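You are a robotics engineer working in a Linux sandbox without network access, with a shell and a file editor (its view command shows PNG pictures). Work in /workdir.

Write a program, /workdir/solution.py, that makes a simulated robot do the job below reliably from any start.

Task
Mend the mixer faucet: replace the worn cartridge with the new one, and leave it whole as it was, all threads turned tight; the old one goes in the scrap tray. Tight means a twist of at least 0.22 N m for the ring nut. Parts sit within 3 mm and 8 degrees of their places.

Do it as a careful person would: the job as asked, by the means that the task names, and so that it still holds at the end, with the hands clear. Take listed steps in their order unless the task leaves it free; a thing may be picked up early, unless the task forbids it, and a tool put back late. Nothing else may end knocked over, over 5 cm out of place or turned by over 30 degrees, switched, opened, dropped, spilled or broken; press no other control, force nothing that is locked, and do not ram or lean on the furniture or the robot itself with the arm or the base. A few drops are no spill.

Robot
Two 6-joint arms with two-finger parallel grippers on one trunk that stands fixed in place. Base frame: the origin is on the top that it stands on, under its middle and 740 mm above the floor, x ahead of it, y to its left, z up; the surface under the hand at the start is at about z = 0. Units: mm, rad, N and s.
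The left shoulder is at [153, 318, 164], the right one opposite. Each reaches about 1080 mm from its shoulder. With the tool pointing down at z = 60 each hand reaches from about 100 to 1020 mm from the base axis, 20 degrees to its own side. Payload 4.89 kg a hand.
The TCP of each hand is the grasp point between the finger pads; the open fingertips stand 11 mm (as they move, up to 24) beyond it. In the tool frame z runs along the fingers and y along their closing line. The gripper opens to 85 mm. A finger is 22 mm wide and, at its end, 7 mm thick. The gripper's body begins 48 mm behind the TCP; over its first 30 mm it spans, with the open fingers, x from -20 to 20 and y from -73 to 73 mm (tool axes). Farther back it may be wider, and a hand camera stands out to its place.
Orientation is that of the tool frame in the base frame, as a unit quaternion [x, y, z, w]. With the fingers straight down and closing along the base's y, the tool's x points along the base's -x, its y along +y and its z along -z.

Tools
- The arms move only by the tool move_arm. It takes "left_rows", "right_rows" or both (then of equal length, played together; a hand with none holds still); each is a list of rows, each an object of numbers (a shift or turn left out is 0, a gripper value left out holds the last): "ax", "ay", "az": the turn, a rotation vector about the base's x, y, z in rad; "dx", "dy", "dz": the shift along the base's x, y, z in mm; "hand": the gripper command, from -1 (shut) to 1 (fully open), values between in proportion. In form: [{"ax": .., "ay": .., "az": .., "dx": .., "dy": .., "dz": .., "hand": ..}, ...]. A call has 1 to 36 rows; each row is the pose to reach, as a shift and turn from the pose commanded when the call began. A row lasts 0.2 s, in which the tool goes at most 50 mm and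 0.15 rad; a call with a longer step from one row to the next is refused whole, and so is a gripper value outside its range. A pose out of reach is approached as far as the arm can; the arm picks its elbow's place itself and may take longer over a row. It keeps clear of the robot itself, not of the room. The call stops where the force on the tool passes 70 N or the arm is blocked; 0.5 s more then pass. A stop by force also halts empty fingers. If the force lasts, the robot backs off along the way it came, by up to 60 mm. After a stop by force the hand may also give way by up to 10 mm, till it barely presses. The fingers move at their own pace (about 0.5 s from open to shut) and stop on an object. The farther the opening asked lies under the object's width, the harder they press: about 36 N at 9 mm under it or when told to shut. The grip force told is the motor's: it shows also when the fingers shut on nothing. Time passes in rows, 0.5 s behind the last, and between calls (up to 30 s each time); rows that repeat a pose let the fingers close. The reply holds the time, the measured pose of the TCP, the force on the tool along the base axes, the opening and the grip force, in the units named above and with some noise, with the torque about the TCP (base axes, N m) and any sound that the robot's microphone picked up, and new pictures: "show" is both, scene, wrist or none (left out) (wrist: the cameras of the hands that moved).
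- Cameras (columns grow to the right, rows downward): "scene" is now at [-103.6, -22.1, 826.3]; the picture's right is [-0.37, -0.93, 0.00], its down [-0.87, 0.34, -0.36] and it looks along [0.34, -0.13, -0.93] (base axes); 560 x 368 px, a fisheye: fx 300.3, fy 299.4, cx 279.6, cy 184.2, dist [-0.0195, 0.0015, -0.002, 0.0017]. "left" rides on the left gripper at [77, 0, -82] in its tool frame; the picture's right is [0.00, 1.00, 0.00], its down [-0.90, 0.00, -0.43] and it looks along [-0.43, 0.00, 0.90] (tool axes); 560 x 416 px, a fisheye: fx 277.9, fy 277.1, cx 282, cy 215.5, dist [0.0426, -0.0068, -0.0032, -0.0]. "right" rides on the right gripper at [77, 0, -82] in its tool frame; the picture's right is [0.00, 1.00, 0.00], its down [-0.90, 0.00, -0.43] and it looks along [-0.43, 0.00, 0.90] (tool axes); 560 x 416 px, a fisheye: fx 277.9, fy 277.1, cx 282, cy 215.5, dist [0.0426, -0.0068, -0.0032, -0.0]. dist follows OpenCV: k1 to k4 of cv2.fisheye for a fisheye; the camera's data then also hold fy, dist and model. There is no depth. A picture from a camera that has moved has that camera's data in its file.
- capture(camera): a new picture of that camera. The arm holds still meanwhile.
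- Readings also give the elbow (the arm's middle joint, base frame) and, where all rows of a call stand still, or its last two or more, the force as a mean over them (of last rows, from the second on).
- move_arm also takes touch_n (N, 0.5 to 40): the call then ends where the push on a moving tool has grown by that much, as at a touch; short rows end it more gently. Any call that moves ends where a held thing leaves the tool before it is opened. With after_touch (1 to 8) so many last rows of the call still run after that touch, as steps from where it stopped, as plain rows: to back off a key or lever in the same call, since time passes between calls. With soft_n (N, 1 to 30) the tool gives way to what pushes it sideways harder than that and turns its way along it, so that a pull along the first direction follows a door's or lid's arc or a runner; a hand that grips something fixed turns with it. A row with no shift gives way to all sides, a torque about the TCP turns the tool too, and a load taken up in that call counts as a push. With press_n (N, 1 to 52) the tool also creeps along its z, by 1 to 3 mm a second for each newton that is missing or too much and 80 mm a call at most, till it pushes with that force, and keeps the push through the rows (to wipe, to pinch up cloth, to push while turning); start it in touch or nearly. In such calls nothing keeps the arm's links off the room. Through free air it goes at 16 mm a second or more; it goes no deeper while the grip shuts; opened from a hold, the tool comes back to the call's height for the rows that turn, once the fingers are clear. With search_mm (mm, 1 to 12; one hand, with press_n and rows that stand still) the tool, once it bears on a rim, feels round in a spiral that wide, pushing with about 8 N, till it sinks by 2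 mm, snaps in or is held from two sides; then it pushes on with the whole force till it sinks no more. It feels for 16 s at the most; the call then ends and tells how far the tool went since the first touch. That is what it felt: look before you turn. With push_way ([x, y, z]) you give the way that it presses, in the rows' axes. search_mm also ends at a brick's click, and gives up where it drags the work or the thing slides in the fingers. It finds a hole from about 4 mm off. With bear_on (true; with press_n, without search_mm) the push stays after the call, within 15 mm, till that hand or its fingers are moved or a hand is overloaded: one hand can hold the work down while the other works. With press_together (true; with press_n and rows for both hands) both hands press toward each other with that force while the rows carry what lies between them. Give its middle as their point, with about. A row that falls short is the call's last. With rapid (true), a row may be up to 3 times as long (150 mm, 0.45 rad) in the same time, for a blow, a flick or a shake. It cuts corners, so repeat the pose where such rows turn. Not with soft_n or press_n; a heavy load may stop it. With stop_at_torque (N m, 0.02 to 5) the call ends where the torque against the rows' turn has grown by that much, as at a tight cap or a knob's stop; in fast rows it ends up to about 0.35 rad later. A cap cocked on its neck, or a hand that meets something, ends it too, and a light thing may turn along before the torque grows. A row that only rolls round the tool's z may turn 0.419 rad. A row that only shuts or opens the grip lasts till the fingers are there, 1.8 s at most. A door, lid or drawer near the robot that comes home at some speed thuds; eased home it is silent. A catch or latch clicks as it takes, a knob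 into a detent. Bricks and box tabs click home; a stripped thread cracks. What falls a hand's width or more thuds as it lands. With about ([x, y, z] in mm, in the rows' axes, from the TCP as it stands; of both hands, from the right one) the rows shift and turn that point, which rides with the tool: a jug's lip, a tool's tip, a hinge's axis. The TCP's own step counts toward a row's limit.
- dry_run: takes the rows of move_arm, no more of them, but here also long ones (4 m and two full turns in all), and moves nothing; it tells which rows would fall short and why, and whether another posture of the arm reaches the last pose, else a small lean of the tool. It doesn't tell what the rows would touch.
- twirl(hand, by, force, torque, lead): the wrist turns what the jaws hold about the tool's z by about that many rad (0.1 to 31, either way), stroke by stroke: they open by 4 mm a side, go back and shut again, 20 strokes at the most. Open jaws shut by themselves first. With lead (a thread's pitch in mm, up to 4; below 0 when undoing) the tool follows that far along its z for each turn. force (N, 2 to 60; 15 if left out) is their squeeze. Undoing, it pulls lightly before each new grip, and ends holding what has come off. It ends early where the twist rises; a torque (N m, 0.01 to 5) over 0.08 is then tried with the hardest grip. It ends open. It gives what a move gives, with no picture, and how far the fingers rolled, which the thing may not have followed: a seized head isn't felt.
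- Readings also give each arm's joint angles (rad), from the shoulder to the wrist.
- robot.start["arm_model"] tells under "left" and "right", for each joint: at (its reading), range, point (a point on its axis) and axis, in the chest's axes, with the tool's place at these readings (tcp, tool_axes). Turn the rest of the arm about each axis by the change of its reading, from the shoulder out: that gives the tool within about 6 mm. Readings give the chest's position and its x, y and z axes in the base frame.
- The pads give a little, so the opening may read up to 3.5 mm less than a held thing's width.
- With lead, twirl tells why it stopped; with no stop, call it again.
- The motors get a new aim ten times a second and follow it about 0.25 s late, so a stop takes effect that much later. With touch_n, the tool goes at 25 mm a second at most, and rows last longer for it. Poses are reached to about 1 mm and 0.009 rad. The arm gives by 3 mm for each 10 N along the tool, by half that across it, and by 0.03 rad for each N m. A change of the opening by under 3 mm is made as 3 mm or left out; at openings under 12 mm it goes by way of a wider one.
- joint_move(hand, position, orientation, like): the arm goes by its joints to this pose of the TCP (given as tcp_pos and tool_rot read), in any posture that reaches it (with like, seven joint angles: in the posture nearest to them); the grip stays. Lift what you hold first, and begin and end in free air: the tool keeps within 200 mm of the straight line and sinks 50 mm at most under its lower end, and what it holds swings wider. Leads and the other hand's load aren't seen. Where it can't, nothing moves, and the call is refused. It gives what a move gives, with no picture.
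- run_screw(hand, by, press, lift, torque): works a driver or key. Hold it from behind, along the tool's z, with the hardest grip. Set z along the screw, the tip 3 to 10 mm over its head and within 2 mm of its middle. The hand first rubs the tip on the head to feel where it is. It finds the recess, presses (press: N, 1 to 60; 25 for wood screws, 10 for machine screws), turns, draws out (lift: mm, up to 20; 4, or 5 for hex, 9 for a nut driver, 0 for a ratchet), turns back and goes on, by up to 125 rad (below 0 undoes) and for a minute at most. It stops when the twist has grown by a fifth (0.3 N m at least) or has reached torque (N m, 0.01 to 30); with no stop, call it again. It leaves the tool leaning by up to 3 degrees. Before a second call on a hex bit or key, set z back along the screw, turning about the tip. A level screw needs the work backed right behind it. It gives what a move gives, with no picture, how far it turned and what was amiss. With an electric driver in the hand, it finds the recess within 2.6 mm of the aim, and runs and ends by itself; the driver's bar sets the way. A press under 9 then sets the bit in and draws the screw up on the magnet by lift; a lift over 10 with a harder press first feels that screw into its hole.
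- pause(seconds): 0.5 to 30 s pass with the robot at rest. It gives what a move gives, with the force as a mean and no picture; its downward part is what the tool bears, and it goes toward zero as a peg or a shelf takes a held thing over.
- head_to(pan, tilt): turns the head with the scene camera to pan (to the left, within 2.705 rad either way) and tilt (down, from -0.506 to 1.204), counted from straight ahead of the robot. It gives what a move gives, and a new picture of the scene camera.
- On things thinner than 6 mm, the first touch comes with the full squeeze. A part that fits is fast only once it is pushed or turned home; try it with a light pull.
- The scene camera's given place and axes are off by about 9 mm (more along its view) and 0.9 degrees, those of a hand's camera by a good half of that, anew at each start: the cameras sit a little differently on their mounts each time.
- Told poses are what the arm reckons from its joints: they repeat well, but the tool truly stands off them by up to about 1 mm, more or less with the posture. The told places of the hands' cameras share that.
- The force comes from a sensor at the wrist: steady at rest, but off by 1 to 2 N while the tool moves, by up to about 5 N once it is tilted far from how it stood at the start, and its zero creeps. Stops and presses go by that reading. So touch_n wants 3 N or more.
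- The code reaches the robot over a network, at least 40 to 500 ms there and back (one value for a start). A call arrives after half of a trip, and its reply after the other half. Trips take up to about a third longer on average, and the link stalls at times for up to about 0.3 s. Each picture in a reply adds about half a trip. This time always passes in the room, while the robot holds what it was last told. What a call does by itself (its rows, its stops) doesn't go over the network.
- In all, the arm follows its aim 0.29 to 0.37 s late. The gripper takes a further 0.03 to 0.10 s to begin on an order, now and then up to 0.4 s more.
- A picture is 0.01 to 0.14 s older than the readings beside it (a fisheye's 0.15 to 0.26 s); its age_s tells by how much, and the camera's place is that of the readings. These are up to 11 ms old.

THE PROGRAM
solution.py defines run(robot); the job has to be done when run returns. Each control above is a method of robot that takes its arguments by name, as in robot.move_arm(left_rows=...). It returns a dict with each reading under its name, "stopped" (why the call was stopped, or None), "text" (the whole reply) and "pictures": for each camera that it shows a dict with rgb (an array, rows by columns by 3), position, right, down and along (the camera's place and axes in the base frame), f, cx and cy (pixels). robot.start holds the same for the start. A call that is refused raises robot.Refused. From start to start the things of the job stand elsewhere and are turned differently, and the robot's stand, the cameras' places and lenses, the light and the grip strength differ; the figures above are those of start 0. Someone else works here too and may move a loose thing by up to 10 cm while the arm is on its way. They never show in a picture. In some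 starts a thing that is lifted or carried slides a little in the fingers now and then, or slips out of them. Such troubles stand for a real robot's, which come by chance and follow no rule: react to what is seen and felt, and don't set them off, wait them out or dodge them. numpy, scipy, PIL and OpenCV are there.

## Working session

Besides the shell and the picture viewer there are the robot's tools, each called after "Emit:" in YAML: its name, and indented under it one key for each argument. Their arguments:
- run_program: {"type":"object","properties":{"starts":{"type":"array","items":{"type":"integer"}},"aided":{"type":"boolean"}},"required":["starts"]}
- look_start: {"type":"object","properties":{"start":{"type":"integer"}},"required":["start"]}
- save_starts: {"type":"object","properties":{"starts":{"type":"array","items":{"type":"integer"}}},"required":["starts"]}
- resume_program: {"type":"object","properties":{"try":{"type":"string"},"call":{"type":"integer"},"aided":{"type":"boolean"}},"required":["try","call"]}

Start 0 reads:
time: 0.0
left_tcp_pos: [449.7, 594.4, 433.9]
left_tool_rot: [0.0, 1.0, 0.0, 0.0]
left_contact_force: [0.3, -0.1, 0.0]
left_torque: [0.01, 0.04, 0.0]
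left_opening: 85.1
left_grasp_force: 0.0
left_joint angles: [-0.74, -0.178, 0.0, 1.508, 1.33, 1.571, -0.74]
left_elbow: [9.2, 364.0, 581.9]
right_tcp_pos: [385.0, 50.2, 337.8]
right_tool_rot: [0.001, 1.0, 0.001, 0.0]
right_contact_force: [0.0, 0.0, 0.3]
right_torque: [-0.01, -0.01, 0.0]
right_opening: 85.1
right_grasp_force: 0.1
right_joint angles: [0.73, 0.15, 0.0, 1.431, 1.583, 1.569, 0.73]
right_elbow: [102.9, -371.9, 583.9]
chest position: [-0.1, 0.1, 164.0]
chest axes: [[1.0, -0.0002, 0.0], [0.0002, 1.0, 0.0], [0.0, 0.0, 1.0]]
head pan, tilt: [-0.374, 1.201]
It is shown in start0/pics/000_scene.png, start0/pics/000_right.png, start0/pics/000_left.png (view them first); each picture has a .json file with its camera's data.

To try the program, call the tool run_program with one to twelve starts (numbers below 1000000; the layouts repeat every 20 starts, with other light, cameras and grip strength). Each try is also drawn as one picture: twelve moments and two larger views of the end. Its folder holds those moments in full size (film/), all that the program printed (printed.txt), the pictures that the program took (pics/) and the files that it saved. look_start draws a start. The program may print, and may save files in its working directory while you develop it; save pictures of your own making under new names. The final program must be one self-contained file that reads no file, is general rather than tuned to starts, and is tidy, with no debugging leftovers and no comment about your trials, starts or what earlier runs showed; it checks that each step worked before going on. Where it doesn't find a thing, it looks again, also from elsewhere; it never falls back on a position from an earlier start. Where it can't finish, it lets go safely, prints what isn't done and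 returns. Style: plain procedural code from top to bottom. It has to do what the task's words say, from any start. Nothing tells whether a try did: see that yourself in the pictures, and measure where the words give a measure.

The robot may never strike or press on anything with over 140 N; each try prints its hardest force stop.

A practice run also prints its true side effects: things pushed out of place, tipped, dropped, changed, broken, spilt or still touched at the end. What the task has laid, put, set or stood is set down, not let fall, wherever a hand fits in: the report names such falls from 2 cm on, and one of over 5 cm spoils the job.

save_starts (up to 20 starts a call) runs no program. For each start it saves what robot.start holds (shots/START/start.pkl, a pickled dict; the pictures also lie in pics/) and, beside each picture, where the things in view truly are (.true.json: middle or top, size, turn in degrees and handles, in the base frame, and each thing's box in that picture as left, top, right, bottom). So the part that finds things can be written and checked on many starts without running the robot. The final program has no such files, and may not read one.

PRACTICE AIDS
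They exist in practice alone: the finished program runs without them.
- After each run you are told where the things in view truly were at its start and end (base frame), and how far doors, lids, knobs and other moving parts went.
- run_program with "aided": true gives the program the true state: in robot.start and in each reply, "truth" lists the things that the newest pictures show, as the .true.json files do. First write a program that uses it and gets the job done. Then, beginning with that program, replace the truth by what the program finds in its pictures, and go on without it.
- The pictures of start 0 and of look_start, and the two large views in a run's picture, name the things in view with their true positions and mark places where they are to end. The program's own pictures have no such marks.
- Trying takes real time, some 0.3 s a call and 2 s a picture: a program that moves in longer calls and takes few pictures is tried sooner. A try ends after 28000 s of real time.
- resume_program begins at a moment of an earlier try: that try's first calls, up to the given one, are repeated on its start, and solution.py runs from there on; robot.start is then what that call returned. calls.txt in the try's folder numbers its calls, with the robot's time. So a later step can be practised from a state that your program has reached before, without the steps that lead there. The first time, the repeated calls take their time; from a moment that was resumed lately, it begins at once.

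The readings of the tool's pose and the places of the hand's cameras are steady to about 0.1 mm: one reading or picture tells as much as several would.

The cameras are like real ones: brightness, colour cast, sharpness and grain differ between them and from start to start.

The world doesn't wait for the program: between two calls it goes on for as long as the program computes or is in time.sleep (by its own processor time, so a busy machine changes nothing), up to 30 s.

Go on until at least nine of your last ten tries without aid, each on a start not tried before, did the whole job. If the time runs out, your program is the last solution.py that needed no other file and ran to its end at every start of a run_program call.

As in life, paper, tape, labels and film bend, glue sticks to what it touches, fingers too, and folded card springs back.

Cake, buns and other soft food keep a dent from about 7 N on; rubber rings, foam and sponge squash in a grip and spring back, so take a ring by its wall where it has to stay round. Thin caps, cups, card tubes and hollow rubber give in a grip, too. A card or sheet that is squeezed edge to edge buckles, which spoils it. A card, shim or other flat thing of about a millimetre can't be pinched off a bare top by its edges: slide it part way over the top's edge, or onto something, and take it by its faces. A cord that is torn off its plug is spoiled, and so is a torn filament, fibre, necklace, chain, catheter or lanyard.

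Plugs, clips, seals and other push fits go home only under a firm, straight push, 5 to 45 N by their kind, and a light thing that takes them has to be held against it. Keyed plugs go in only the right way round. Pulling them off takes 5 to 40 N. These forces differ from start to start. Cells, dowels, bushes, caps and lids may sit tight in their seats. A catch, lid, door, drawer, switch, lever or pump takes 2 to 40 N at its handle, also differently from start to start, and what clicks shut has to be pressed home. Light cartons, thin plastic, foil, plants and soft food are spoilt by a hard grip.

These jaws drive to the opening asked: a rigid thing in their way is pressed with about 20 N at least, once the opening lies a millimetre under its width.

```bash
cd /workdir; ls -laR . | head -50; cat start0/pics/*.json; nproc; python3 --version
```

```text
.:
total 16
drwxr-xr-x  4 agent agent 4096 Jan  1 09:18 .
drwxr-xr-x 22 root  root  4096 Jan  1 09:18 ..
drwxr-xr-x  2 agent agent 4096 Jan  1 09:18 pics
drwxr-xr-x  3 agent agent 4096 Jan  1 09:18 start0

./pics:
total 8
drwxr-xr-x 2 agent agent 4096 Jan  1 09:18 .
drwxr-xr-x 4 agent agent 4096 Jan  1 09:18 ..

./start0:
total 12
drwxr-xr-x 3 agent agent 4096 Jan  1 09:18 .
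drwxr-xr-x 4 agent agent 4096 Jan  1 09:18 ..
drwxr-xr-x 2 agent agent 4096 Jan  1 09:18 pics

./start0/pics:
total 912
drwxr-xr-x 2 agent agent   4096 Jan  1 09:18 .
drwxr-xr-x 3 agent agent   4096 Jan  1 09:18 ..
-rw-r--r-- 1 agent agent    269 Jan  1  1970 000_left.json
-rw-r--r-- 1 agent agent 304029 Jan  1  1970 000_left.png
-rw-r--r-- 1 agent agent    266 Jan  1  1970 000_right.json
-rw-r--r-- 1 agent agent 327059 Jan  1  1970 000_right.png
-rw-r--r-- 1 agent agent    272 Jan  1  1970 000_scene.json
-rw-r--r-- 1 agent agent 276222 Jan  1  1970 000_scene.png
{"position": [371.9, 595.3, 515.2], "right": [0.0017, 1.0, -0.0001], "down": [0.9029, -0.0015, 0.4297], "along": [0.4297, -0.0007, -0.9029], "f": 277.9, "cx": 282.0, "cy": 215.5, "fy": 277.1, "dist": [0.0426, -0.0068, -0.0032, -0.0], "model": "fisheye", "age_s": 0.185}{"position": [308.1, 49.8, 418.9], "right": [0.0029, 1.0, 0.001], "down": [0.9032, -0.0029, 0.4293], "along": [0.4293, -0.0004, -0.9032], "f": 277.9, "cx": 282.0, "cy": 215.5, "fy": 277.1, "dist": [0.0426, -0.0068, -0.0032, -0.0], "model": "fisheye", "age_s": 0.202}{"position": [-103.6, -22.1, 826.3], "right": [-0.3654, -0.9308, 0.0], "down": [-0.8676, 0.3406, -0.3624], "along": [0.3373, -0.1324, -0.932], "f": 300.3, "cx": 279.6, "cy": 184.2, "fy": 299.4, "dist": [-0.0195, 0.0015, -0.002, 0.0017], "model": "fisheye", "age_s": 0.207}2
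Python 3.13.15
```

View /workdir/start0/pics/000_scene.png

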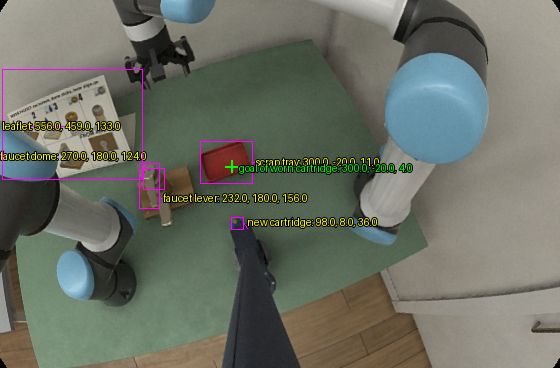

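View /workdir/start0/pics/000_right.png

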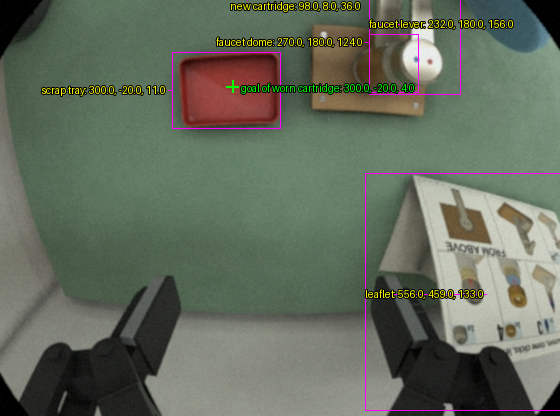

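View /workdir/start0/pics/000_left.png

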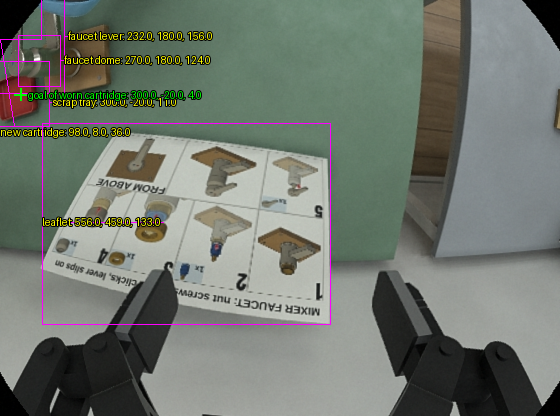

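Emit:
save_starts:
  starts: [0,1,2,3,4,5,6,7,8,9,10,11,12,13,14,15,16,17,18,19]

```text
shots/0: start.pkl, pics/000_scene.true.json, pics/000_right.true.json, pics/000_left.true.json
shots/1: start.pkl, pics/000_scene.true.json, pics/000_right.true.json, pics/000_left.true.json
shots/2: start.pkl, pics/000_scene.true.json, pics/000_right.true.json, pics/000_left.true.json
shots/3: start.pkl, pics/000_scene.true.json, pics/000_right.true.json, pics/000_left.true.json
shots/4: start.pkl, pics/000_scene.true.json, pics/000_right.true.json, pics/000_left.true.json
shots/5: start.pkl, pics/000_scene.true.json, pics/000_right.true.json, pics/000_left.true.json
shots/6: start.pkl, pics/000_scene.true.json, pics/000_right.true.json, pics/000_left.true.json
shots/7: start.pkl, pics/000_scene.true.json, pics/000_right.true.json, pics/000_left.true.json
shots/8: start.pkl, pics/000_scene.true.json, pics/000_right.true.json, pics/000_left.true.json
shots/9: start.pkl, pics/000_scene.true.json, pics/000_right.true.json, pics/000_left.true.json
shots/10: start.pkl, pics/000_scene.true.json, pics/000_right.true.json, pics/000_left.true.json
shots/11: start.pkl, pics/000_scene.true.json, pics/000_right.true.json, pics/000_left.true.json
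shots/12: start.pkl, pics/000_scene.true.json, pics/000_right.true.json, pics/000_left.true.json
shots/13: start.pkl, pics/000_scene.true.json, pics/000_right.true.json, pics/000_left.true.json
shots/14: start.pkl, pics/000_scene.true.json, pics/000_right.true.json, pics/000_left.true.json
shots/15: start.pkl, pics/000_scene.true.json, pics/000_right.true.json, pics/000_left.true.json
shots/16: start.pkl, pics/000_scene.true.json, pics/000_right.true.json, pics/000_left.true.json
shots/17: start.pkl, pics/000_scene.true.json, pics/000_right.true.json, pics/000_left.true.json
shots/18: start.pkl, pics/000_scene.true.json, pics/000_right.true.json, pics/000_left.true.json
shots/19: start.pkl, pics/000_scene.true.json, pics/000_right.true.json, pics/000_left.true.json
```

```bash
cd /workdir; ls shots/0 shots/0/pics; cat shots/0/pics/000_scene.true.json; echo; python3 -c "
import pickle
d=pickle.load(open('shots/0/start.pkl','rb'))
for k,v in d.items():
    if k=='pictures':
        for c,p in v.items(): print(c,{a:(b if a!='rgb' else b.shape) for a,b in p.items()})
    else: print(k,repr(v))
"
```

```text
shots/0:
pics
start.pkl

shots/0/pics:
000_left.json
000_left.png
000_left.true.json
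000_right.json
000_right.png
000_right.true.json
000_scene.json
000_scene.png
000_scene.true.json
{"time_s": 0.0, "things": [{"name": "new cartridge", "centre": [98.0, 8.0, 36.0], "size": [40.0, 35.0, 72.0], "yaw": -36.0, "tilt": 0, "foot_top_z": [0.0, 72.0], "box": [231, 217, 243, 229]}, {"name": "faucet lever", "centre": [232.0, 180.0, 156.0], "size": [46.0, 121.0, 25.0], "yaw": -90.0, "tilt": 3, "foot_top_z": [141.0, 172.0], "box": [139, 163, 159, 208]}, {"name": "faucet dome", "centre": [270.0, 180.0, 124.0], "size": [54.0, 54.0, 38.0], "yaw": -90.0, "tilt": 0, "foot_top_z": [105.0, 143.0], "box": [143, 168, 164, 189]}, {"name": "scrap", "top": [300.0, -20.0, 4.0], "size": [134.0, 94.0], "yaw": -90.0}, {"name": "scrap tray", "centre": [300.0, -20.0, 11.0], "size": [140.0, 100.0, 22.0], "yaw": -90.0, "tilt": 0, "foot_top_z": [0.0, 22.0], "box": [200, 141, 252, 183]}, {"name": "leaflet", "centre": [556.0, 459.0, 133.0], "size": [420.0, 193.0, 265.0], "yaw": -99.0, "tilt": 0, "foot_top_z": [0.0, 265.0], "box": [2, 69, 142, 179]}]}
stopped None
text 'time: 0.0\nleft_tcp_pos: [449.7, 594.4, 433.9]\nleft_tool_rot: [0.0, 1.0, 0.0, 0.0]\nleft_contact_force: [0.3, -0.1, 0.0]\nleft_torque: [0.01, 0.04, 0.0]\nleft_opening: 85.1\nleft_grasp_force: 0.0\nleft_joint angles: [-0.74, -0.178, 0.0, 1.508, 1.33, 1.571, -0.74]\nleft_elbow: [9.2, 364.0, 581.9]\nright_tcp_pos: [385.0, 50.2, 337.8]\nright_tool_rot: [0.001, 1.0, 0.001, 0.0]\nright_contact_force: [0.0, 0.0, 0.3]\nright_torque: [-0.01, -0.01, 0.0]\nright_opening: 85.1\nright_grasp_force: 0.1\nright_joint angles: [0.73, 0.15, 0.0, 1.431, 1.583, 1.569, 0.73]\nright_elbow: [102.9, -371.9, 583.9]\nchest position: [-0.1, 0.1, 164.0]\nchest axes: [[1.0, -0.0002, 0.0], [0.0002, 1.0, 0.0], [0.0, 0.0, 1.0]]\nhead pan, tilt: [-0.374, 1.201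]'
time 0.0
left_tcp_pos [449.7, 594.4, 433.9]
left_tool_rot [0.0, 1.0, 0.0, 0.0]
left_contact_force [0.3, -0.1, 0.0]
left_torque [0.01, 0.04, 0.0]
left_opening 85.1
left_grasp_force 0.0
left_joint angles [-0.74, -0.178, 0.0, 1.508, 1.33, 1.571, -0.74]
left_elbow [9.2, 364.0, 581.9]
right_tcp_pos [385.0, 50.2, 337.8]
right_tool_rot [0.001, 1.0, 0.001, 0.0]
right_contact_force [0.0, 0.0, 0.3]
right_torque [-0.01, -0.01, 0.0]
right_opening 85.1
right_grasp_force 0.1
right_joint angles [0.73, 0.15, 0.0, 1.431, 1.583, 1.569, 0.73]
right_elbow [102.9, -371.9, 583.9]
chest position [-0.1, 0.1, 164.0]
chest axes [[1.0, -0.0002, 0.0], [0.0002, 1.0, 0.0], [0.0, 0.0, 1.0]]
head pan, tilt [-0.374, 1.201]
scene {'position': array([-103.6,  -22.1,  826.3]), 'right': array([-0.3654, -0.9308,  0.    ]), 'down': array([-0.8676,  0.3406, -0.3624]), 'along': array([ 0.3373, -0.1324, -0.932 ]), 'f': 300.3, 'cx': 279.6, 'cy': 184.2, 'fy': 299.4, 'dist': array([-0.0195,  0.0015, -0.002 ,  0.0017]), 'model': 'fisheye', 'age_s': 0.207, 'rgb': (368, 560, 3)}
right {'position': array([308.1,  49.8, 418.9]), 'right': array([0.0029, 1.    , 0.001 ]), 'down': array([ 0.9032, -0.0029,  0.4293]), 'along': array([ 4.293e-01, -4.000e-04, -9.032e-01]), 'f': 277.9, 'cx': 282.0, 'cy': 215.5, 'fy': 277.1, 'dist': array([ 0.0426, -0.0068, -0.0032, -0.    ]), 'model': 'fisheye', 'age_s': 0.202, 'rgb': (416, 560, 3)}
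left {'position': array([371.9, 595.3, 515.2]), 'right': array([ 1.7e-03,  1.0e+00, -1.0e-04]), 'down': array([ 0.9029, -0.0015,  0.4297]), 'along': array([ 4.297e-01, -7.000e-04, -9.029e-01]), 'f': 277.9, 'cx': 282.0, 'cy': 215.5, 'fy': 277.1, 'dist': array([ 0.0426, -0.0068, -0.0032, -0.    ]), 'model': 'fisheye', 'age_s': 0.185, 'rgb': (416, 560, 3)}
arm_model {'left': {'at': [-0.74037, -0.1789, 0.00017, 1.50814, 1.32994, 1.57097, -0.74054], 'range': [[-2.96706, 2.96706], [-1.65806, 1.95477], [0.0, 0.0], [0.03491, 2.86234], [-1.15192, 4.76475], [-2.96706, 2.96706], [-3.05433, 3.05433]], 'point': [[60.0, 420.0, 0.0], [153.1, 318.1, 0.0], [153.1, 318.1, 0.0], [8.9, 363.8, 418.3], [289.9, 620.6, 512.0], [375.6, 526.8, 512.0], [449.4, 594.4, 412.1]], 'axis': [[0.0, 0.0, -1.0], [-0.6746, 0.7382, 0.0], [0.0, 0.0, 0.0], [-0.6746, 0.7382, 0.0], [0.6746, -0.7382, 0.0], [0.7382, 0.6746, 0.0006], [-0.0004, -0.0005, 1.0]], 'slides': [False, False, False, False, False, False, False], 'tcp': [449.5, 594.4, 270.0], 'tool_axes': [[-1.0, 0.0001, -0.0004], [0.0001, 1.0, 0.0005], [0.0004, 0.0005, -1.0]]}, 'right': {'at': [0.72902, 0.1501, 0.0, 1.43204, 1.58301, 1.56957, 0.73007], 'range': [[-2.96706, 2.96706], [-1.65806, 1.95477], [0.0, 0.0], [0.03491, 2.86234], [-1.15192, 4.76475], [-2.96706, 2.96706], [-3.05433, 3.05433]], 'point': [[60.0, -420.0, 0.0], [-31.9, -317.1, 0.0], [-31.9, -317.1, 0.0], [102.7, -372.5, 420.3], [395.1, -111.4, 415.9], [310.5, -16.6, 415.9], [385.0, 50.1, 316.0]], 'axis': [[0.0, 0.0, 1.0], [-0.6661, 0.7458, 0.0], [0.0, 0.0, 0.0], [-0.6661, 0.7458, 0.0], [0.6661, -0.7458, 0.0], [-0.7458, -0.6661, -0.0009], [-0.0002, 0.0016, -1.0]], 'slides': [False, False, False, False, False, False, False], 'tcp': [385.0, 50.4, 173.9], 'tool_axes': [[-1.0, 0.0012, 0.0002], [0.0012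, 1.0, 0.0016], [-0.0002, 0.0016, -1.0]]}}
```

```bash
cd /workdir; python3 -c "
import json,pickle
for s in range(20):
    seen={}
    for c in ['scene','left','right']:
        t=json.load(open(f'shots/{s}/pics/000_{c}.true.json'))
        t=t if isinstance(t,list) else t.get('things',t)
        for o in t:
            seen.setdefault(o['name'],o)
    d=pickle.load(open(f'shots/{s}/start.pkl','rb'))
    print(s,d['left_tcp_pos'],d['right_tcp_pos'],d.get('head pan, tilt'), d['pictures']['scene']['position'])
    for n,o in seen.items(): print('    ',{k:v for k,v in o.items() if k not in ('box','box_px')})
"
```

```text
0 [449.7, 594.4, 433.9] [385.0, 50.2, 337.8] [-0.374, 1.201] [-103.6  -22.1  826.3]
     {'name': 'new cartridge', 'centre': [98.0, 8.0, 36.0], 'size': [40.0, 35.0, 72.0], 'yaw': -36.0, 'tilt': 0, 'foot_top_z': [0.0, 72.0]}
     {'name': 'faucet lever', 'centre': [232.0, 180.0, 156.0], 'size': [46.0, 121.0, 25.0], 'yaw': -90.0, 'tilt': 3, 'foot_top_z': [141.0, 172.0]}
     {'name': 'faucet dome', 'centre': [270.0, 180.0, 124.0], 'size': [54.0, 54.0, 38.0], 'yaw': -90.0, 'tilt': 0, 'foot_top_z': [105.0, 143.0]}
     {'name': 'scrap', 'top': [300.0, -20.0, 4.0], 'size': [134.0, 94.0], 'yaw': -90.0}
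     {'name': 'scrap tray', 'centre': [300.0, -20.0, 11.0], 'size': [140.0, 100.0, 22.0], 'yaw': -90.0, 'tilt': 0, 'foot_top_z': [0.0, 22.0]}
     {'name': 'leaflet', 'centre': [556.0, 459.0, 133.0], 'size': [420.0, 193.0, 265.0], 'yaw': -99.0, 'tilt': 0, 'foot_top_z': [0.0, 265.0]}
1 [594.1, 461.8, 358.0] [380.5, -77.9, 444.0] [-0.339, 1.124] [-96.8 -22.3 831.2]
     {'name': 'new cartridge', 'centre': [95.0, -2.0, 36.0], 'size': [40.0, 35.0, 72.0], 'yaw': -102.0, 'tilt': 0, 'foot_top_z': [0.0, 72.0]}
     {'name': 'faucet lever', 'centre': [332.0, 130.0, 156.0], 'size': [46.0, 121.0, 25.0], 'yaw': -90.0, 'tilt': 3, 'foot_top_z': [141.0, 172.0]}
     {'name': 'faucet dome', 'centre': [370.0, 130.0, 124.0], 'size': [54.0, 54.0, 38.0], 'yaw': -90.0, 'tilt': 0, 'foot_top_z': [105.0, 143.0]}
     {'name': 'scrap', 'top': [400.0, -70.0, 4.0], 'size': [134.0, 94.0], 'yaw': -90.0}
     {'name': 'leaflet', 'centre': [662.0, 187.0, 133.0], 'size': [420.0, 193.0, 265.0], 'yaw': -97.0, 'tilt': 0, 'foot_top_z': [0.0, 265.0]}
     {'name': 'scrap tray', 'centre': [400.0, -70.0, 11.0], 'size': [140.0, 100.0, 22.0], 'yaw': -90.0, 'tilt': 0, 'foot_top_z': [0.0, 22.0]}
2 [490.8, 364.2, 390.6] [466.8, -87.1, 369.6] [-0.15, 0.995] [-83.9 -11.5 840.5]
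     {'name': 'new cartridge', 'centre': [84.0, -15.0, 36.0], 'size': [40.0, 35.0, 72.0], 'yaw': 176.0, 'tilt': 0, 'foot_top_z': [0.0, 72.0]}
     {'name': 'faucet lever', 'centre': [232.0, 80.0, 156.0], 'size': [46.0, 121.0, 25.0], 'yaw': -90.0, 'tilt': 3, 'foot_top_z': [141.0, 172.0]}
     {'name': 'faucet dome', 'centre': [270.0, 80.0, 124.0], 'size': [54.0, 54.0, 38.0], 'yaw': -90.0, 'tilt': 0, 'foot_top_z': [105.0, 143.0]}
     {'name': 'scrap', 'top': [300.0, -120.0, 4.0], 'size': [134.0, 94.0], 'yaw': -90.0}
     {'name': 'leaflet', 'centre': [487.0, 216.0, 133.0], 'size': [420.0, 193.0, 265.0], 'yaw': -70.0, 'tilt': 0, 'foot_top_z': [0.0, 265.0]}
     {'name': 'scrap tray', 'centre': [300.0, -120.0, 11.0], 'size': [140.0, 100.0, 22.0], 'yaw': -90.0, 'tilt': 0, 'foot_top_z': [0.0, 22.0]}
3 [489.0, 274.7, 385.8] [468.0, -75.9, 410.2] [0.529, 1.14] [-103.3   33.1  830.1]
     {'name': 'new cartridge', 'centre': [107.0, -103.0, 36.0], 'size': [40.0, 35.0, 72.0], 'yaw': 100.0, 'tilt': 0, 'foot_top_z': [0.0, 72.0]}
     {'name': 'faucet lever', 'centre': [332.0, 80.0, 156.0], 'size': [46.0, 121.0, 25.0], 'yaw': -90.0, 'tilt': 3, 'foot_top_z': [141.0, 172.0]}
     {'name': 'faucet dome', 'centre': [370.0, 80.0, 124.0], 'size': [54.0, 54.0, 38.0], 'yaw': -90.0, 'tilt': 0, 'foot_top_z': [105.0, 143.0]}
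     {'name': 'scrap', 'top': [226.0, 47.0, 4.0], 'size': [134.0, 94.0], 'yaw': -97.0}
     {'name': 'leaflet', 'centre': [656.0, 310.0, 133.0], 'size': [420.0, 193.0, 265.0], 'yaw': -86.0, 'tilt': 0, 'foot_top_z': [0.0, 265.0]}
4 [451.4, 332.8, 402.2] [473.8, -27.7, 387.2] [0.18, 1.065] [-89.5  12.9 835.2]
     {'name': 'new cartridge', 'centre': [194.0, 24.0, 36.0], 'size': [40.0, 35.0, 72.0], 'yaw': -19.0, 'tilt': 0, 'foot_top_z': [0.0, 72.0]}
     {'name': 'faucet lever', 'centre': [332.0, 130.0, 156.0], 'size': [46.0, 121.0, 25.0], 'yaw': -90.0, 'tilt': 3, 'foot_top_z': [141.0, 172.0]}
     {'name': 'faucet dome', 'centre': [370.0, 130.0, 124.0], 'size': [54.0, 54.0, 38.0], 'yaw': -90.0, 'tilt': 0, 'foot_top_z': [105.0, 143.0]}
     {'name': 'scrap', 'top': [400.0, -70.0, 4.0], 'size': [134.0, 94.0], 'yaw': -90.0}
     {'name': 'leaflet', 'centre': [677.0, 332.0, 133.0], 'size': [420.0, 193.0, 265.0], 'yaw': -93.0, 'tilt': 0, 'foot_top_z': [0.0, 265.0]}
     {'name': 'scrap tray', 'centre': [400.0, -70.0, 11.0], 'size': [140.0, 100.0, 22.0], 'yaw': -90.0, 'tilt': 0, 'foot_top_z': [0.0, 22.0]}
5 [523.6, 201.7, 380.8] [487.0, -279.3, 361.5] [-0.483, 1.124] [-100.7  -31.1  831.2]
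     {'name': 'new cartridge', 'centre': [300.0, -124.0, 36.0], 'size': [40.0, 35.0, 72.0], 'yaw': 176.0, 'tilt': 0, 'foot_top_z': [0.0, 72.0]}
     {'name': 'faucet lever', 'centre': [332.0, 30.0, 156.0], 'size': [46.0, 121.0, 25.0], 'yaw': -90.0, 'tilt': 3, 'foot_top_z': [141.0, 172.0]}
     {'name': 'faucet dome', 'centre': [370.0, 30.0, 124.0], 'size': [54.0, 54.0, 38.0], 'yaw': -90.0, 'tilt': 0, 'foot_top_z': [105.0, 143.0]}
     {'name': 'scrap', 'top': [400.0, -170.0, 4.0], 'size': [134.0, 94.0], 'yaw': -90.0}
     {'name': 'leaflet', 'centre': [604.0, 166.0, 133.0], 'size': [420.0, 193.0, 265.0], 'yaw': -79.0, 'tilt': 0, 'foot_top_z': [0.0, 265.0]}
     {'name': 'scrap tray', 'centre': [400.0, -170.0, 11.0], 'size': [140.0, 100.0, 22.0], 'yaw': -90.0, 'tilt': 0, 'foot_top_z': [0.0, 22.0]}
6 [508.8, 236.3, 390.0] [516.9, -217.8, 415.0] [0.091, 0.922] [-78.2   7.5 846.3]
     {'name': 'new cartridge', 'centre': [130.0, -90.0, 36.0], 'size': [40.0, 35.0, 72.0], 'yaw': 171.0, 'tilt': 0, 'foot_top_z': [0.0, 72.0]}
     {'name': 'faucet lever', 'centre': [332.0, 80.0, 156.0], 'size': [46.0, 121.0, 25.0], 'yaw': -90.0, 'tilt': 3, 'foot_top_z': [141.0, 172.0]}
     {'name': 'faucet dome', 'centre': [370.0, 80.0, 124.0], 'size': [54.0, 54.0, 38.0], 'yaw': -90.0, 'tilt': 0, 'foot_top_z': [105.0, 143.0]}
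     {'name': 'scrap', 'top': [370.0, -124.0, 4.0], 'size': [134.0, 94.0], 'yaw': -102.0}
     {'name': 'leaflet', 'centre': [581.0, 314.0, 133.0], 'size': [420.0, 193.0, 265.0], 'yaw': -95.0, 'tilt': 0, 'foot_top_z': [0.0, 265.0]}
     {'name': 'scrap tray', 'centre': [370.0, -124.0, 11.0], 'size': [140.0, 100.0, 22.0], 'yaw': -102.0, 'tilt': 0, 'foot_top_z': [0.0, 22.0]}
7 [557.0, 370.7, 375.8] [464.9, -96.4, 398.3] [0.475, 1.077] [-97.1  32.3 834.3]
     {'name': 'new cartridge', 'centre': [87.0, -36.0, 36.0], 'size': [40.0, 35.0, 72.0], 'yaw': -24.0, 'tilt': 0, 'foot_top_z': [0.0, 72.0]}
     {'name': 'faucet lever', 'centre': [232.0, 80.0, 156.0], 'size': [46.0, 121.0, 25.0], 'yaw': -90.0, 'tilt': 3, 'foot_top_z': [141.0, 172.0]}
     {'name': 'faucet dome', 'centre': [270.0, 80.0, 124.0], 'size': [54.0, 54.0, 38.0], 'yaw': -90.0, 'tilt': 0, 'foot_top_z': [105.0, 143.0]}
     {'name': 'scrap', 'top': [278.0, -90.0, 4.0], 'size': [134.0, 94.0], 'yaw': 45.0}
     {'name': 'leaflet', 'centre': [537.0, 353.0, 133.0], 'size': [420.0, 193.0, 265.0], 'yaw': -97.0, 'tilt': 0, 'foot_top_z': [0.0, 265.0]}
     {'name': 'scrap tray', 'centre': [278.0, -90.0, 11.0], 'size': [140.0, 100.0, 22.0], 'yaw': 45.0, 'tilt': 0, 'foot_top_z': [0.0, 22.0]}
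8 [459.5, 321.1, 433.7] [473.6, -25.9, 393.5] [-0.609, 0.993] [-96.8 -44.  840.5]
     {'name': 'new cartridge', 'centre': [120.0, -95.0, 36.0], 'size': [40.0, 35.0, 72.0], 'yaw': -176.0, 'tilt': 0, 'foot_top_z': [0.0, 72.0]}
     {'name': 'faucet lever', 'centre': [232.0, 130.0, 156.0], 'size': [46.0, 121.0, 25.0], 'yaw': -90.0, 'tilt': 3, 'foot_top_z': [141.0, 172.0]}
     {'name': 'faucet dome', 'centre': [270.0, 130.0, 124.0], 'size': [54.0, 54.0, 38.0], 'yaw': -90.0, 'tilt': 0, 'foot_top_z': [105.0, 143.0]}
     {'name': 'scrap', 'top': [300.0, -70.0, 4.0], 'size': [134.0, 94.0], 'yaw': -90.0}
     {'name': 'leaflet', 'centre': [549.0, 424.0, 133.0], 'size': [420.0, 193.0, 265.0], 'yaw': -99.0, 'tilt': 0, 'foot_top_z': [0.0, 265.0]}
     {'name': 'scrap tray', 'centre': [300.0, -70.0, 11.0], 'size': [140.0, 100.0, 22.0], 'yaw': -90.0, 'tilt': 0, 'foot_top_z': [0.0, 22.0]}
9 [501.7, 252.0, 440.1] [448.7, -154.7, 433.5] [-0.438, 1.101] [-97.8 -29.2 832.6]
     {'name': 'new cartridge', 'centre': [261.0, -1.0, 36.0], 'size': [40.0, 35.0, 72.0], 'yaw': 153.0, 'tilt': 0, 'foot_top_z': [0.0, 72.0]}
     {'name': 'faucet lever', 'centre': [332.0, 80.0, 156.0], 'size': [46.0, 121.0, 25.0], 'yaw': -90.0, 'tilt': 3, 'foot_top_z': [141.0, 172.0]}
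     {'name': 'faucet dome', 'centre': [370.0, 80.0, 124.0], 'size': [54.0, 54.0, 38.0], 'yaw': -90.0, 'tilt': 0, 'foot_top_z': [105.0, 143.0]}
     {'name': 'scrap', 'top': [331.0, -161.0, 4.0], 'size': [134.0, 94.0], 'yaw': 64.0}
     {'name': 'leaflet', 'centre': [602.0, 161.0, 133.0], 'size': [420.0, 193.0, 265.0], 'yaw': -89.0, 'tilt': 0, 'foot_top_z': [0.0, 265.0]}
     {'name': 'scrap tray', 'centre': [331.0, -161.0, 11.0], 'size': [140.0, 100.0, 22.0], 'yaw': 64.0, 'tilt': 0, 'foot_top_z': [0.0, 22.0]}
10 [501.7, 428.2, 408.0] [387.0, 35.4, 370.3] [-0.438, 0.918] [-85.6 -35.  846.5]
     {'name': 'new cartridge', 'centre': [254.0, -77.0, 36.0], 'size': [40.0, 35.0, 72.0], 'yaw': 133.0, 'tilt': 0, 'foot_top_z': [0.0, 72.0]}
     {'name': 'faucet lever', 'centre': [282.0, 180.0, 156.0], 'size': [46.0, 121.0, 25.0], 'yaw': -90.0, 'tilt': 3, 'foot_top_z': [141.0, 172.0]}
     {'name': 'faucet dome', 'centre': [320.0, 180.0, 124.0], 'size': [54.0, 54.0, 38.0], 'yaw': -90.0, 'tilt': 0, 'foot_top_z': [105.0, 143.0]}
     {'name': 'scrap', 'top': [228.0, 28.0, 4.0], 'size': [134.0, 94.0], 'yaw': -179.0}
     {'name': 'leaflet', 'centre': [543.0, 437.0, 133.0], 'size': [420.0, 193.0, 265.0], 'yaw': -71.0, 'tilt': 0, 'foot_top_z': [0.0, 265.0]}
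     {'name': 'scrap tray', 'centre': [228.0, 28.0, 11.0], 'size': [140.0, 100.0, 22.0], 'yaw': -179.0, 'tilt': 0, 'foot_top_z': [0.0, 22.0]}
11 [520.5, 210.5, 405.9] [591.7, -309.3, 379.1] [0.457, 0.836] [-81.6  38.6 853.5]
     {'name': 'new cartridge', 'centre': [212.0, -105.0, 36.0], 'size': [40.0, 35.0, 72.0], 'yaw': -63.0, 'tilt': 0, 'foot_top_z': [0.0, 72.0]}
     {'name': 'faucet lever', 'centre': [332.0, 30.0, 156.0], 'size': [46.0, 121.0, 25.0], 'yaw': -90.0, 'tilt': 3, 'foot_top_z': [141.0, 172.0]}
     {'name': 'faucet dome', 'centre': [370.0, 30.0, 124.0], 'size': [54.0, 54.0, 38.0], 'yaw': -90.0, 'tilt': 0, 'foot_top_z': [105.0, 143.0]}
     {'name': 'scrap', 'top': [400.0, -170.0, 4.0], 'size': [134.0, 94.0], 'yaw': -90.0}
     {'name': 'leaflet', 'centre': [638.0, 85.0, 133.0], 'size': [420.0, 193.0, 265.0], 'yaw': -96.0, 'tilt': 0, 'foot_top_z': [0.0, 265.0]}
     {'name': 'scrap tray', 'centre': [400.0, -170.0, 11.0], 'size': [140.0, 100.0, 22.0], 'yaw': -90.0, 'tilt': 0, 'foot_top_z': [0.0, 22.0]}
12 [558.0, 425.7, 362.3] [378.8, -86.8, 425.0] [-0.14, 1.019] [-85.6 -10.4 838.5]
     {'name': 'new cartridge', 'centre': [100.0, 45.0, 36.0], 'size': [40.0, 35.0, 72.0], 'yaw': 20.0, 'tilt': 0, 'foot_top_z': [0.0, 72.0]}
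     {'name': 'faucet lever', 'centre': [332.0, 130.0, 156.0], 'size': [46.0, 121.0, 25.0], 'yaw': -90.0, 'tilt': 3, 'foot_top_z': [141.0, 172.0]}
     {'name': 'faucet dome', 'centre': [370.0, 130.0, 124.0], 'size': [54.0, 54.0, 38.0], 'yaw': -90.0, 'tilt': 0, 'foot_top_z': [105.0, 143.0]}
     {'name': 'scrap', 'top': [400.0, -70.0, 4.0], 'size': [134.0, 94.0], 'yaw': -90.0}
     {'name': 'leaflet', 'centre': [610.0, 324.0, 133.0], 'size': [420.0, 193.0, 265.0], 'yaw': -95.0, 'tilt': 0, 'foot_top_z': [0.0, 265.0]}
     {'name': 'scrap tray', 'centre': [400.0, -70.0, 11.0], 'size': [140.0, 100.0, 22.0], 'yaw': -90.0, 'tilt': 0, 'foot_top_z': [0.0, 22.0]}
13 [442.3, 172.5, 430.3] [444.4, -166.7, 434.8] [0.01, 1.065] [-88.2   0.9 835.2]
     {'name': 'new cartridge', 'centre': [101.0, 96.0, 36.0], 'size': [40.0, 35.0, 72.0], 'yaw': -119.0, 'tilt': 0, 'foot_top_z': [0.0, 72.0]}
     {'name': 'faucet lever', 'centre': [182.0, 30.0, 156.0], 'size': [46.0, 121.0, 25.0], 'yaw': -90.0, 'tilt': 3, 'foot_top_z': [141.0, 172.0]}
     {'name': 'faucet dome', 'centre': [220.0, 30.0, 124.0], 'size': [54.0, 54.0, 38.0], 'yaw': -90.0, 'tilt': 0, 'foot_top_z': [105.0, 143.0]}
     {'name': 'scrap', 'top': [250.0, -170.0, 4.0], 'size': [134.0, 94.0], 'yaw': -90.0}
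     {'name': 'leaflet', 'centre': [422.0, 207.0, 133.0], 'size': [420.0, 193.0, 265.0], 'yaw': -94.0, 'tilt': 0, 'foot_top_z': [0.0, 265.0]}
14 [475.0, 597.0, 429.0] [388.0, 17.3, 349.1] [0.134, 0.867] [-75.2  11.5 850.8]
     {'name': 'new cartridge', 'centre': [119.0, 11.0, 36.0], 'size': [40.0, 35.0, 72.0], 'yaw': -53.0, 'tilt': 0, 'foot_top_z': [0.0, 72.0]}
     {'name': 'faucet lever', 'centre': [282.0, 180.0, 156.0], 'size': [46.0, 121.0, 25.0], 'yaw': -90.0, 'tilt': 3, 'foot_top_z': [141.0, 172.0]}
     {'name': 'faucet dome', 'centre': [320.0, 180.0, 124.0], 'size': [54.0, 54.0, 38.0], 'yaw': -90.0, 'tilt': 0, 'foot_top_z': [105.0, 143.0]}
     {'name': 'scrap', 'top': [314.0, -26.0, 4.0], 'size': [134.0, 94.0], 'yaw': 13.0}
     {'name': 'scrap tray', 'centre': [314.0, -26.0, 11.0], 'size': [140.0, 100.0, 22.0], 'yaw': 13.0, 'tilt': 0, 'foot_top_z': [0.0, 22.0]}
     {'name': 'leaflet', 'centre': [597.0, 272.0, 133.0], 'size': [420.0, 193.0, 265.0], 'yaw': -102.0, 'tilt': 0, 'foot_top_z': [0.0, 265.0]}
15 [505.4, 245.2, 422.7] [499.7, -255.6, 443.7] [-0.117, 1.094] [-91.   -8.1 833.1]
     {'name': 'new cartridge', 'centre': [262.0, -183.0, 36.0], 'size': [40.0, 35.0, 72.0], 'yaw': -95.0, 'tilt': 0, 'foot_top_z': [0.0, 72.0]}
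     {'name': 'faucet lever', 'centre': [332.0, 30.0, 156.0], 'size': [46.0, 121.0, 25.0], 'yaw': -90.0, 'tilt': 3, 'foot_top_z': [141.0, 172.0]}
     {'name': 'faucet dome', 'centre': [370.0, 30.0, 124.0], 'size': [54.0, 54.0, 38.0], 'yaw': -90.0, 'tilt': 0, 'foot_top_z': [105.0, 143.0]}
     {'name': 'scrap', 'top': [223.0, -18.0, 4.0], 'size': [134.0, 94.0], 'yaw': -140.0}
     {'name': 'leaflet', 'centre': [664.0, 213.0, 133.0], 'size': [420.0, 193.0, 265.0], 'yaw': -82.0, 'tilt': 0, 'foot_top_z': [0.0, 265.0]}
16 [486.0, 280.5, 408.1] [461.1, -110.9, 409.3] [-0.677, 0.948] [-97.5 -50.3 844.1]
     {'name': 'new cartridge', 'centre': [131.0, -45.0, 36.0], 'size': [40.0, 35.0, 72.0], 'yaw': -73.0, 'tilt': 0, 'foot_top_z': [0.0, 72.0]}
     {'name': 'faucet lever', 'centre': [332.0, 80.0, 156.0], 'size': [46.0, 121.0, 25.0], 'yaw': -90.0, 'tilt': 3, 'foot_top_z': [141.0, 172.0]}
     {'name': 'faucet dome', 'centre': [370.0, 80.0, 124.0], 'size': [54.0, 54.0, 38.0], 'yaw': -90.0, 'tilt': 0, 'foot_top_z': [105.0, 143.0]}
     {'name': 'scrap', 'top': [400.0, -120.0, 4.0], 'size': [134.0, 94.0], 'yaw': -90.0}
     {'name': 'leaflet', 'centre': [646.0, 293.0, 133.0], 'size': [420.0, 193.0, 265.0], 'yaw': -103.0, 'tilt': 0, 'foot_top_z': [0.0, 265.0]}
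     {'name': 'scrap tray', 'centre': [400.0, -120.0, 11.0], 'size': [140.0, 100.0, 22.0], 'yaw': -90.0, 'tilt': 0, 'foot_top_z': [0.0, 22.0]}
17 [490.4, 609.9, 375.4] [382.1, 70.2, 414.4] [0.939, 0.984] [-114.1   62.7  841.2]
     {'name': 'new cartridge', 'centre': [54.0, 127.0, 36.0], 'size': [40.0, 35.0, 72.0], 'yaw': -110.0, 'tilt': 0, 'foot_top_z': [0.0, 72.0]}
     {'name': 'faucet lever', 'centre': [182.0, 180.0, 156.0], 'size': [46.0, 121.0, 25.0], 'yaw': -90.0, 'tilt': 3, 'foot_top_z': [141.0, 172.0]}
     {'name': 'faucet dome', 'centre': [220.0, 180.0, 124.0], 'size': [54.0, 54.0, 38.0], 'yaw': -90.0, 'tilt': 0, 'foot_top_z': [105.0, 143.0]}
     {'name': 'scrap', 'top': [177.0, -11.0, 4.0], 'size': [134.0, 94.0], 'yaw': -85.0}
     {'name': 'leaflet', 'centre': [461.0, 480.0, 133.0], 'size': [420.0, 193.0, 265.0], 'yaw': -99.0, 'tilt': 0, 'foot_top_z': [0.0, 265.0]}
18 [560.1, 32.2, 381.3] [589.6, -398.9, 389.4] [0.159, 1.082] [-90.6  11.1 834. ]
     {'name': 'new cartridge', 'centre': [154.0, -267.0, 36.0], 'size': [40.0, 35.0, 72.0], 'yaw': -119.0, 'tilt': 0, 'foot_top_z': [0.0, 72.0]}
     {'name': 'faucet lever', 'centre': [282.0, -20.0, 156.0], 'size': [46.0, 121.0, 25.0], 'yaw': -90.0, 'tilt': 3, 'foot_top_z': [141.0, 172.0]}
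     {'name': 'faucet dome', 'centre': [320.0, -20.0, 124.0], 'size': [54.0, 54.0, 38.0], 'yaw': -90.0, 'tilt': 0, 'foot_top_z': [105.0, 143.0]}
     {'name': 'scrap', 'top': [350.0, -220.0, 4.0], 'size': [134.0, 94.0], 'yaw': -90.0}
     {'name': 'leaflet', 'centre': [571.0, 81.0, 133.0], 'size': [420.0, 193.0, 265.0], 'yaw': -75.0, 'tilt': 0, 'foot_top_z': [0.0, 265.0]}
19 [482.6, 286.1, 437.6] [446.5, -161.2, 425.1] [0.208, 0.871] [-76.5  17.7 850.5]
     {'name': 'new cartridge', 'centre': [64.0, -89.0, 36.0], 'size': [40.0, 35.0, 72.0], 'yaw': -57.0, 'tilt': 0, 'foot_top_z': [0.0, 72.0]}
     {'name': 'faucet lever', 'centre': [232.0, 80.0, 156.0], 'size': [46.0, 121.0, 25.0], 'yaw': -90.0, 'tilt': 3, 'foot_top_z': [141.0, 172.0]}
     {'name': 'faucet dome', 'centre': [270.0, 80.0, 124.0], 'size': [54.0, 54.0, 38.0], 'yaw': -90.0, 'tilt': 0, 'foot_top_z': [105.0, 143.0]}
     {'name': 'scrap', 'top': [300.0, -120.0, 4.0], 'size': [134.0, 94.0], 'yaw': -90.0}
     {'name': 'leaflet', 'centre': [534.0, 354.0, 133.0], 'size': [420.0, 193.0, 265.0], 'yaw': -82.0, 'tilt': 0, 'foot_top_z': [0.0, 265.0]}
     {'name': 'scrap tray', 'centre': [300.0, -120.0, 11.0], 'size': [140.0, 100.0, 22.0], 'yaw': -90.0, 'tilt': 0, 'foot_top_z': [0.0, 22.0]}
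```

```bash
cd /workdir; mkdir -p tmp; python3 -c "
from PIL import Image
for c in ['scene','left','right']:
  for k in range(2):
    ims=[Image.open(f'shots/{s}/pics/000_{c}.png') for s in range(k*10,k*10+10)]
    w,h=ims[0].size
    M=Image.new('RGB',(w*3,h*4))
    for i,im in enumerate(ims): M.paste(im,((i%3)*w,(i//3)*h))
    M.save(f'tmp/m_{c}{k}.png')
"
```

```text
(no output)
```

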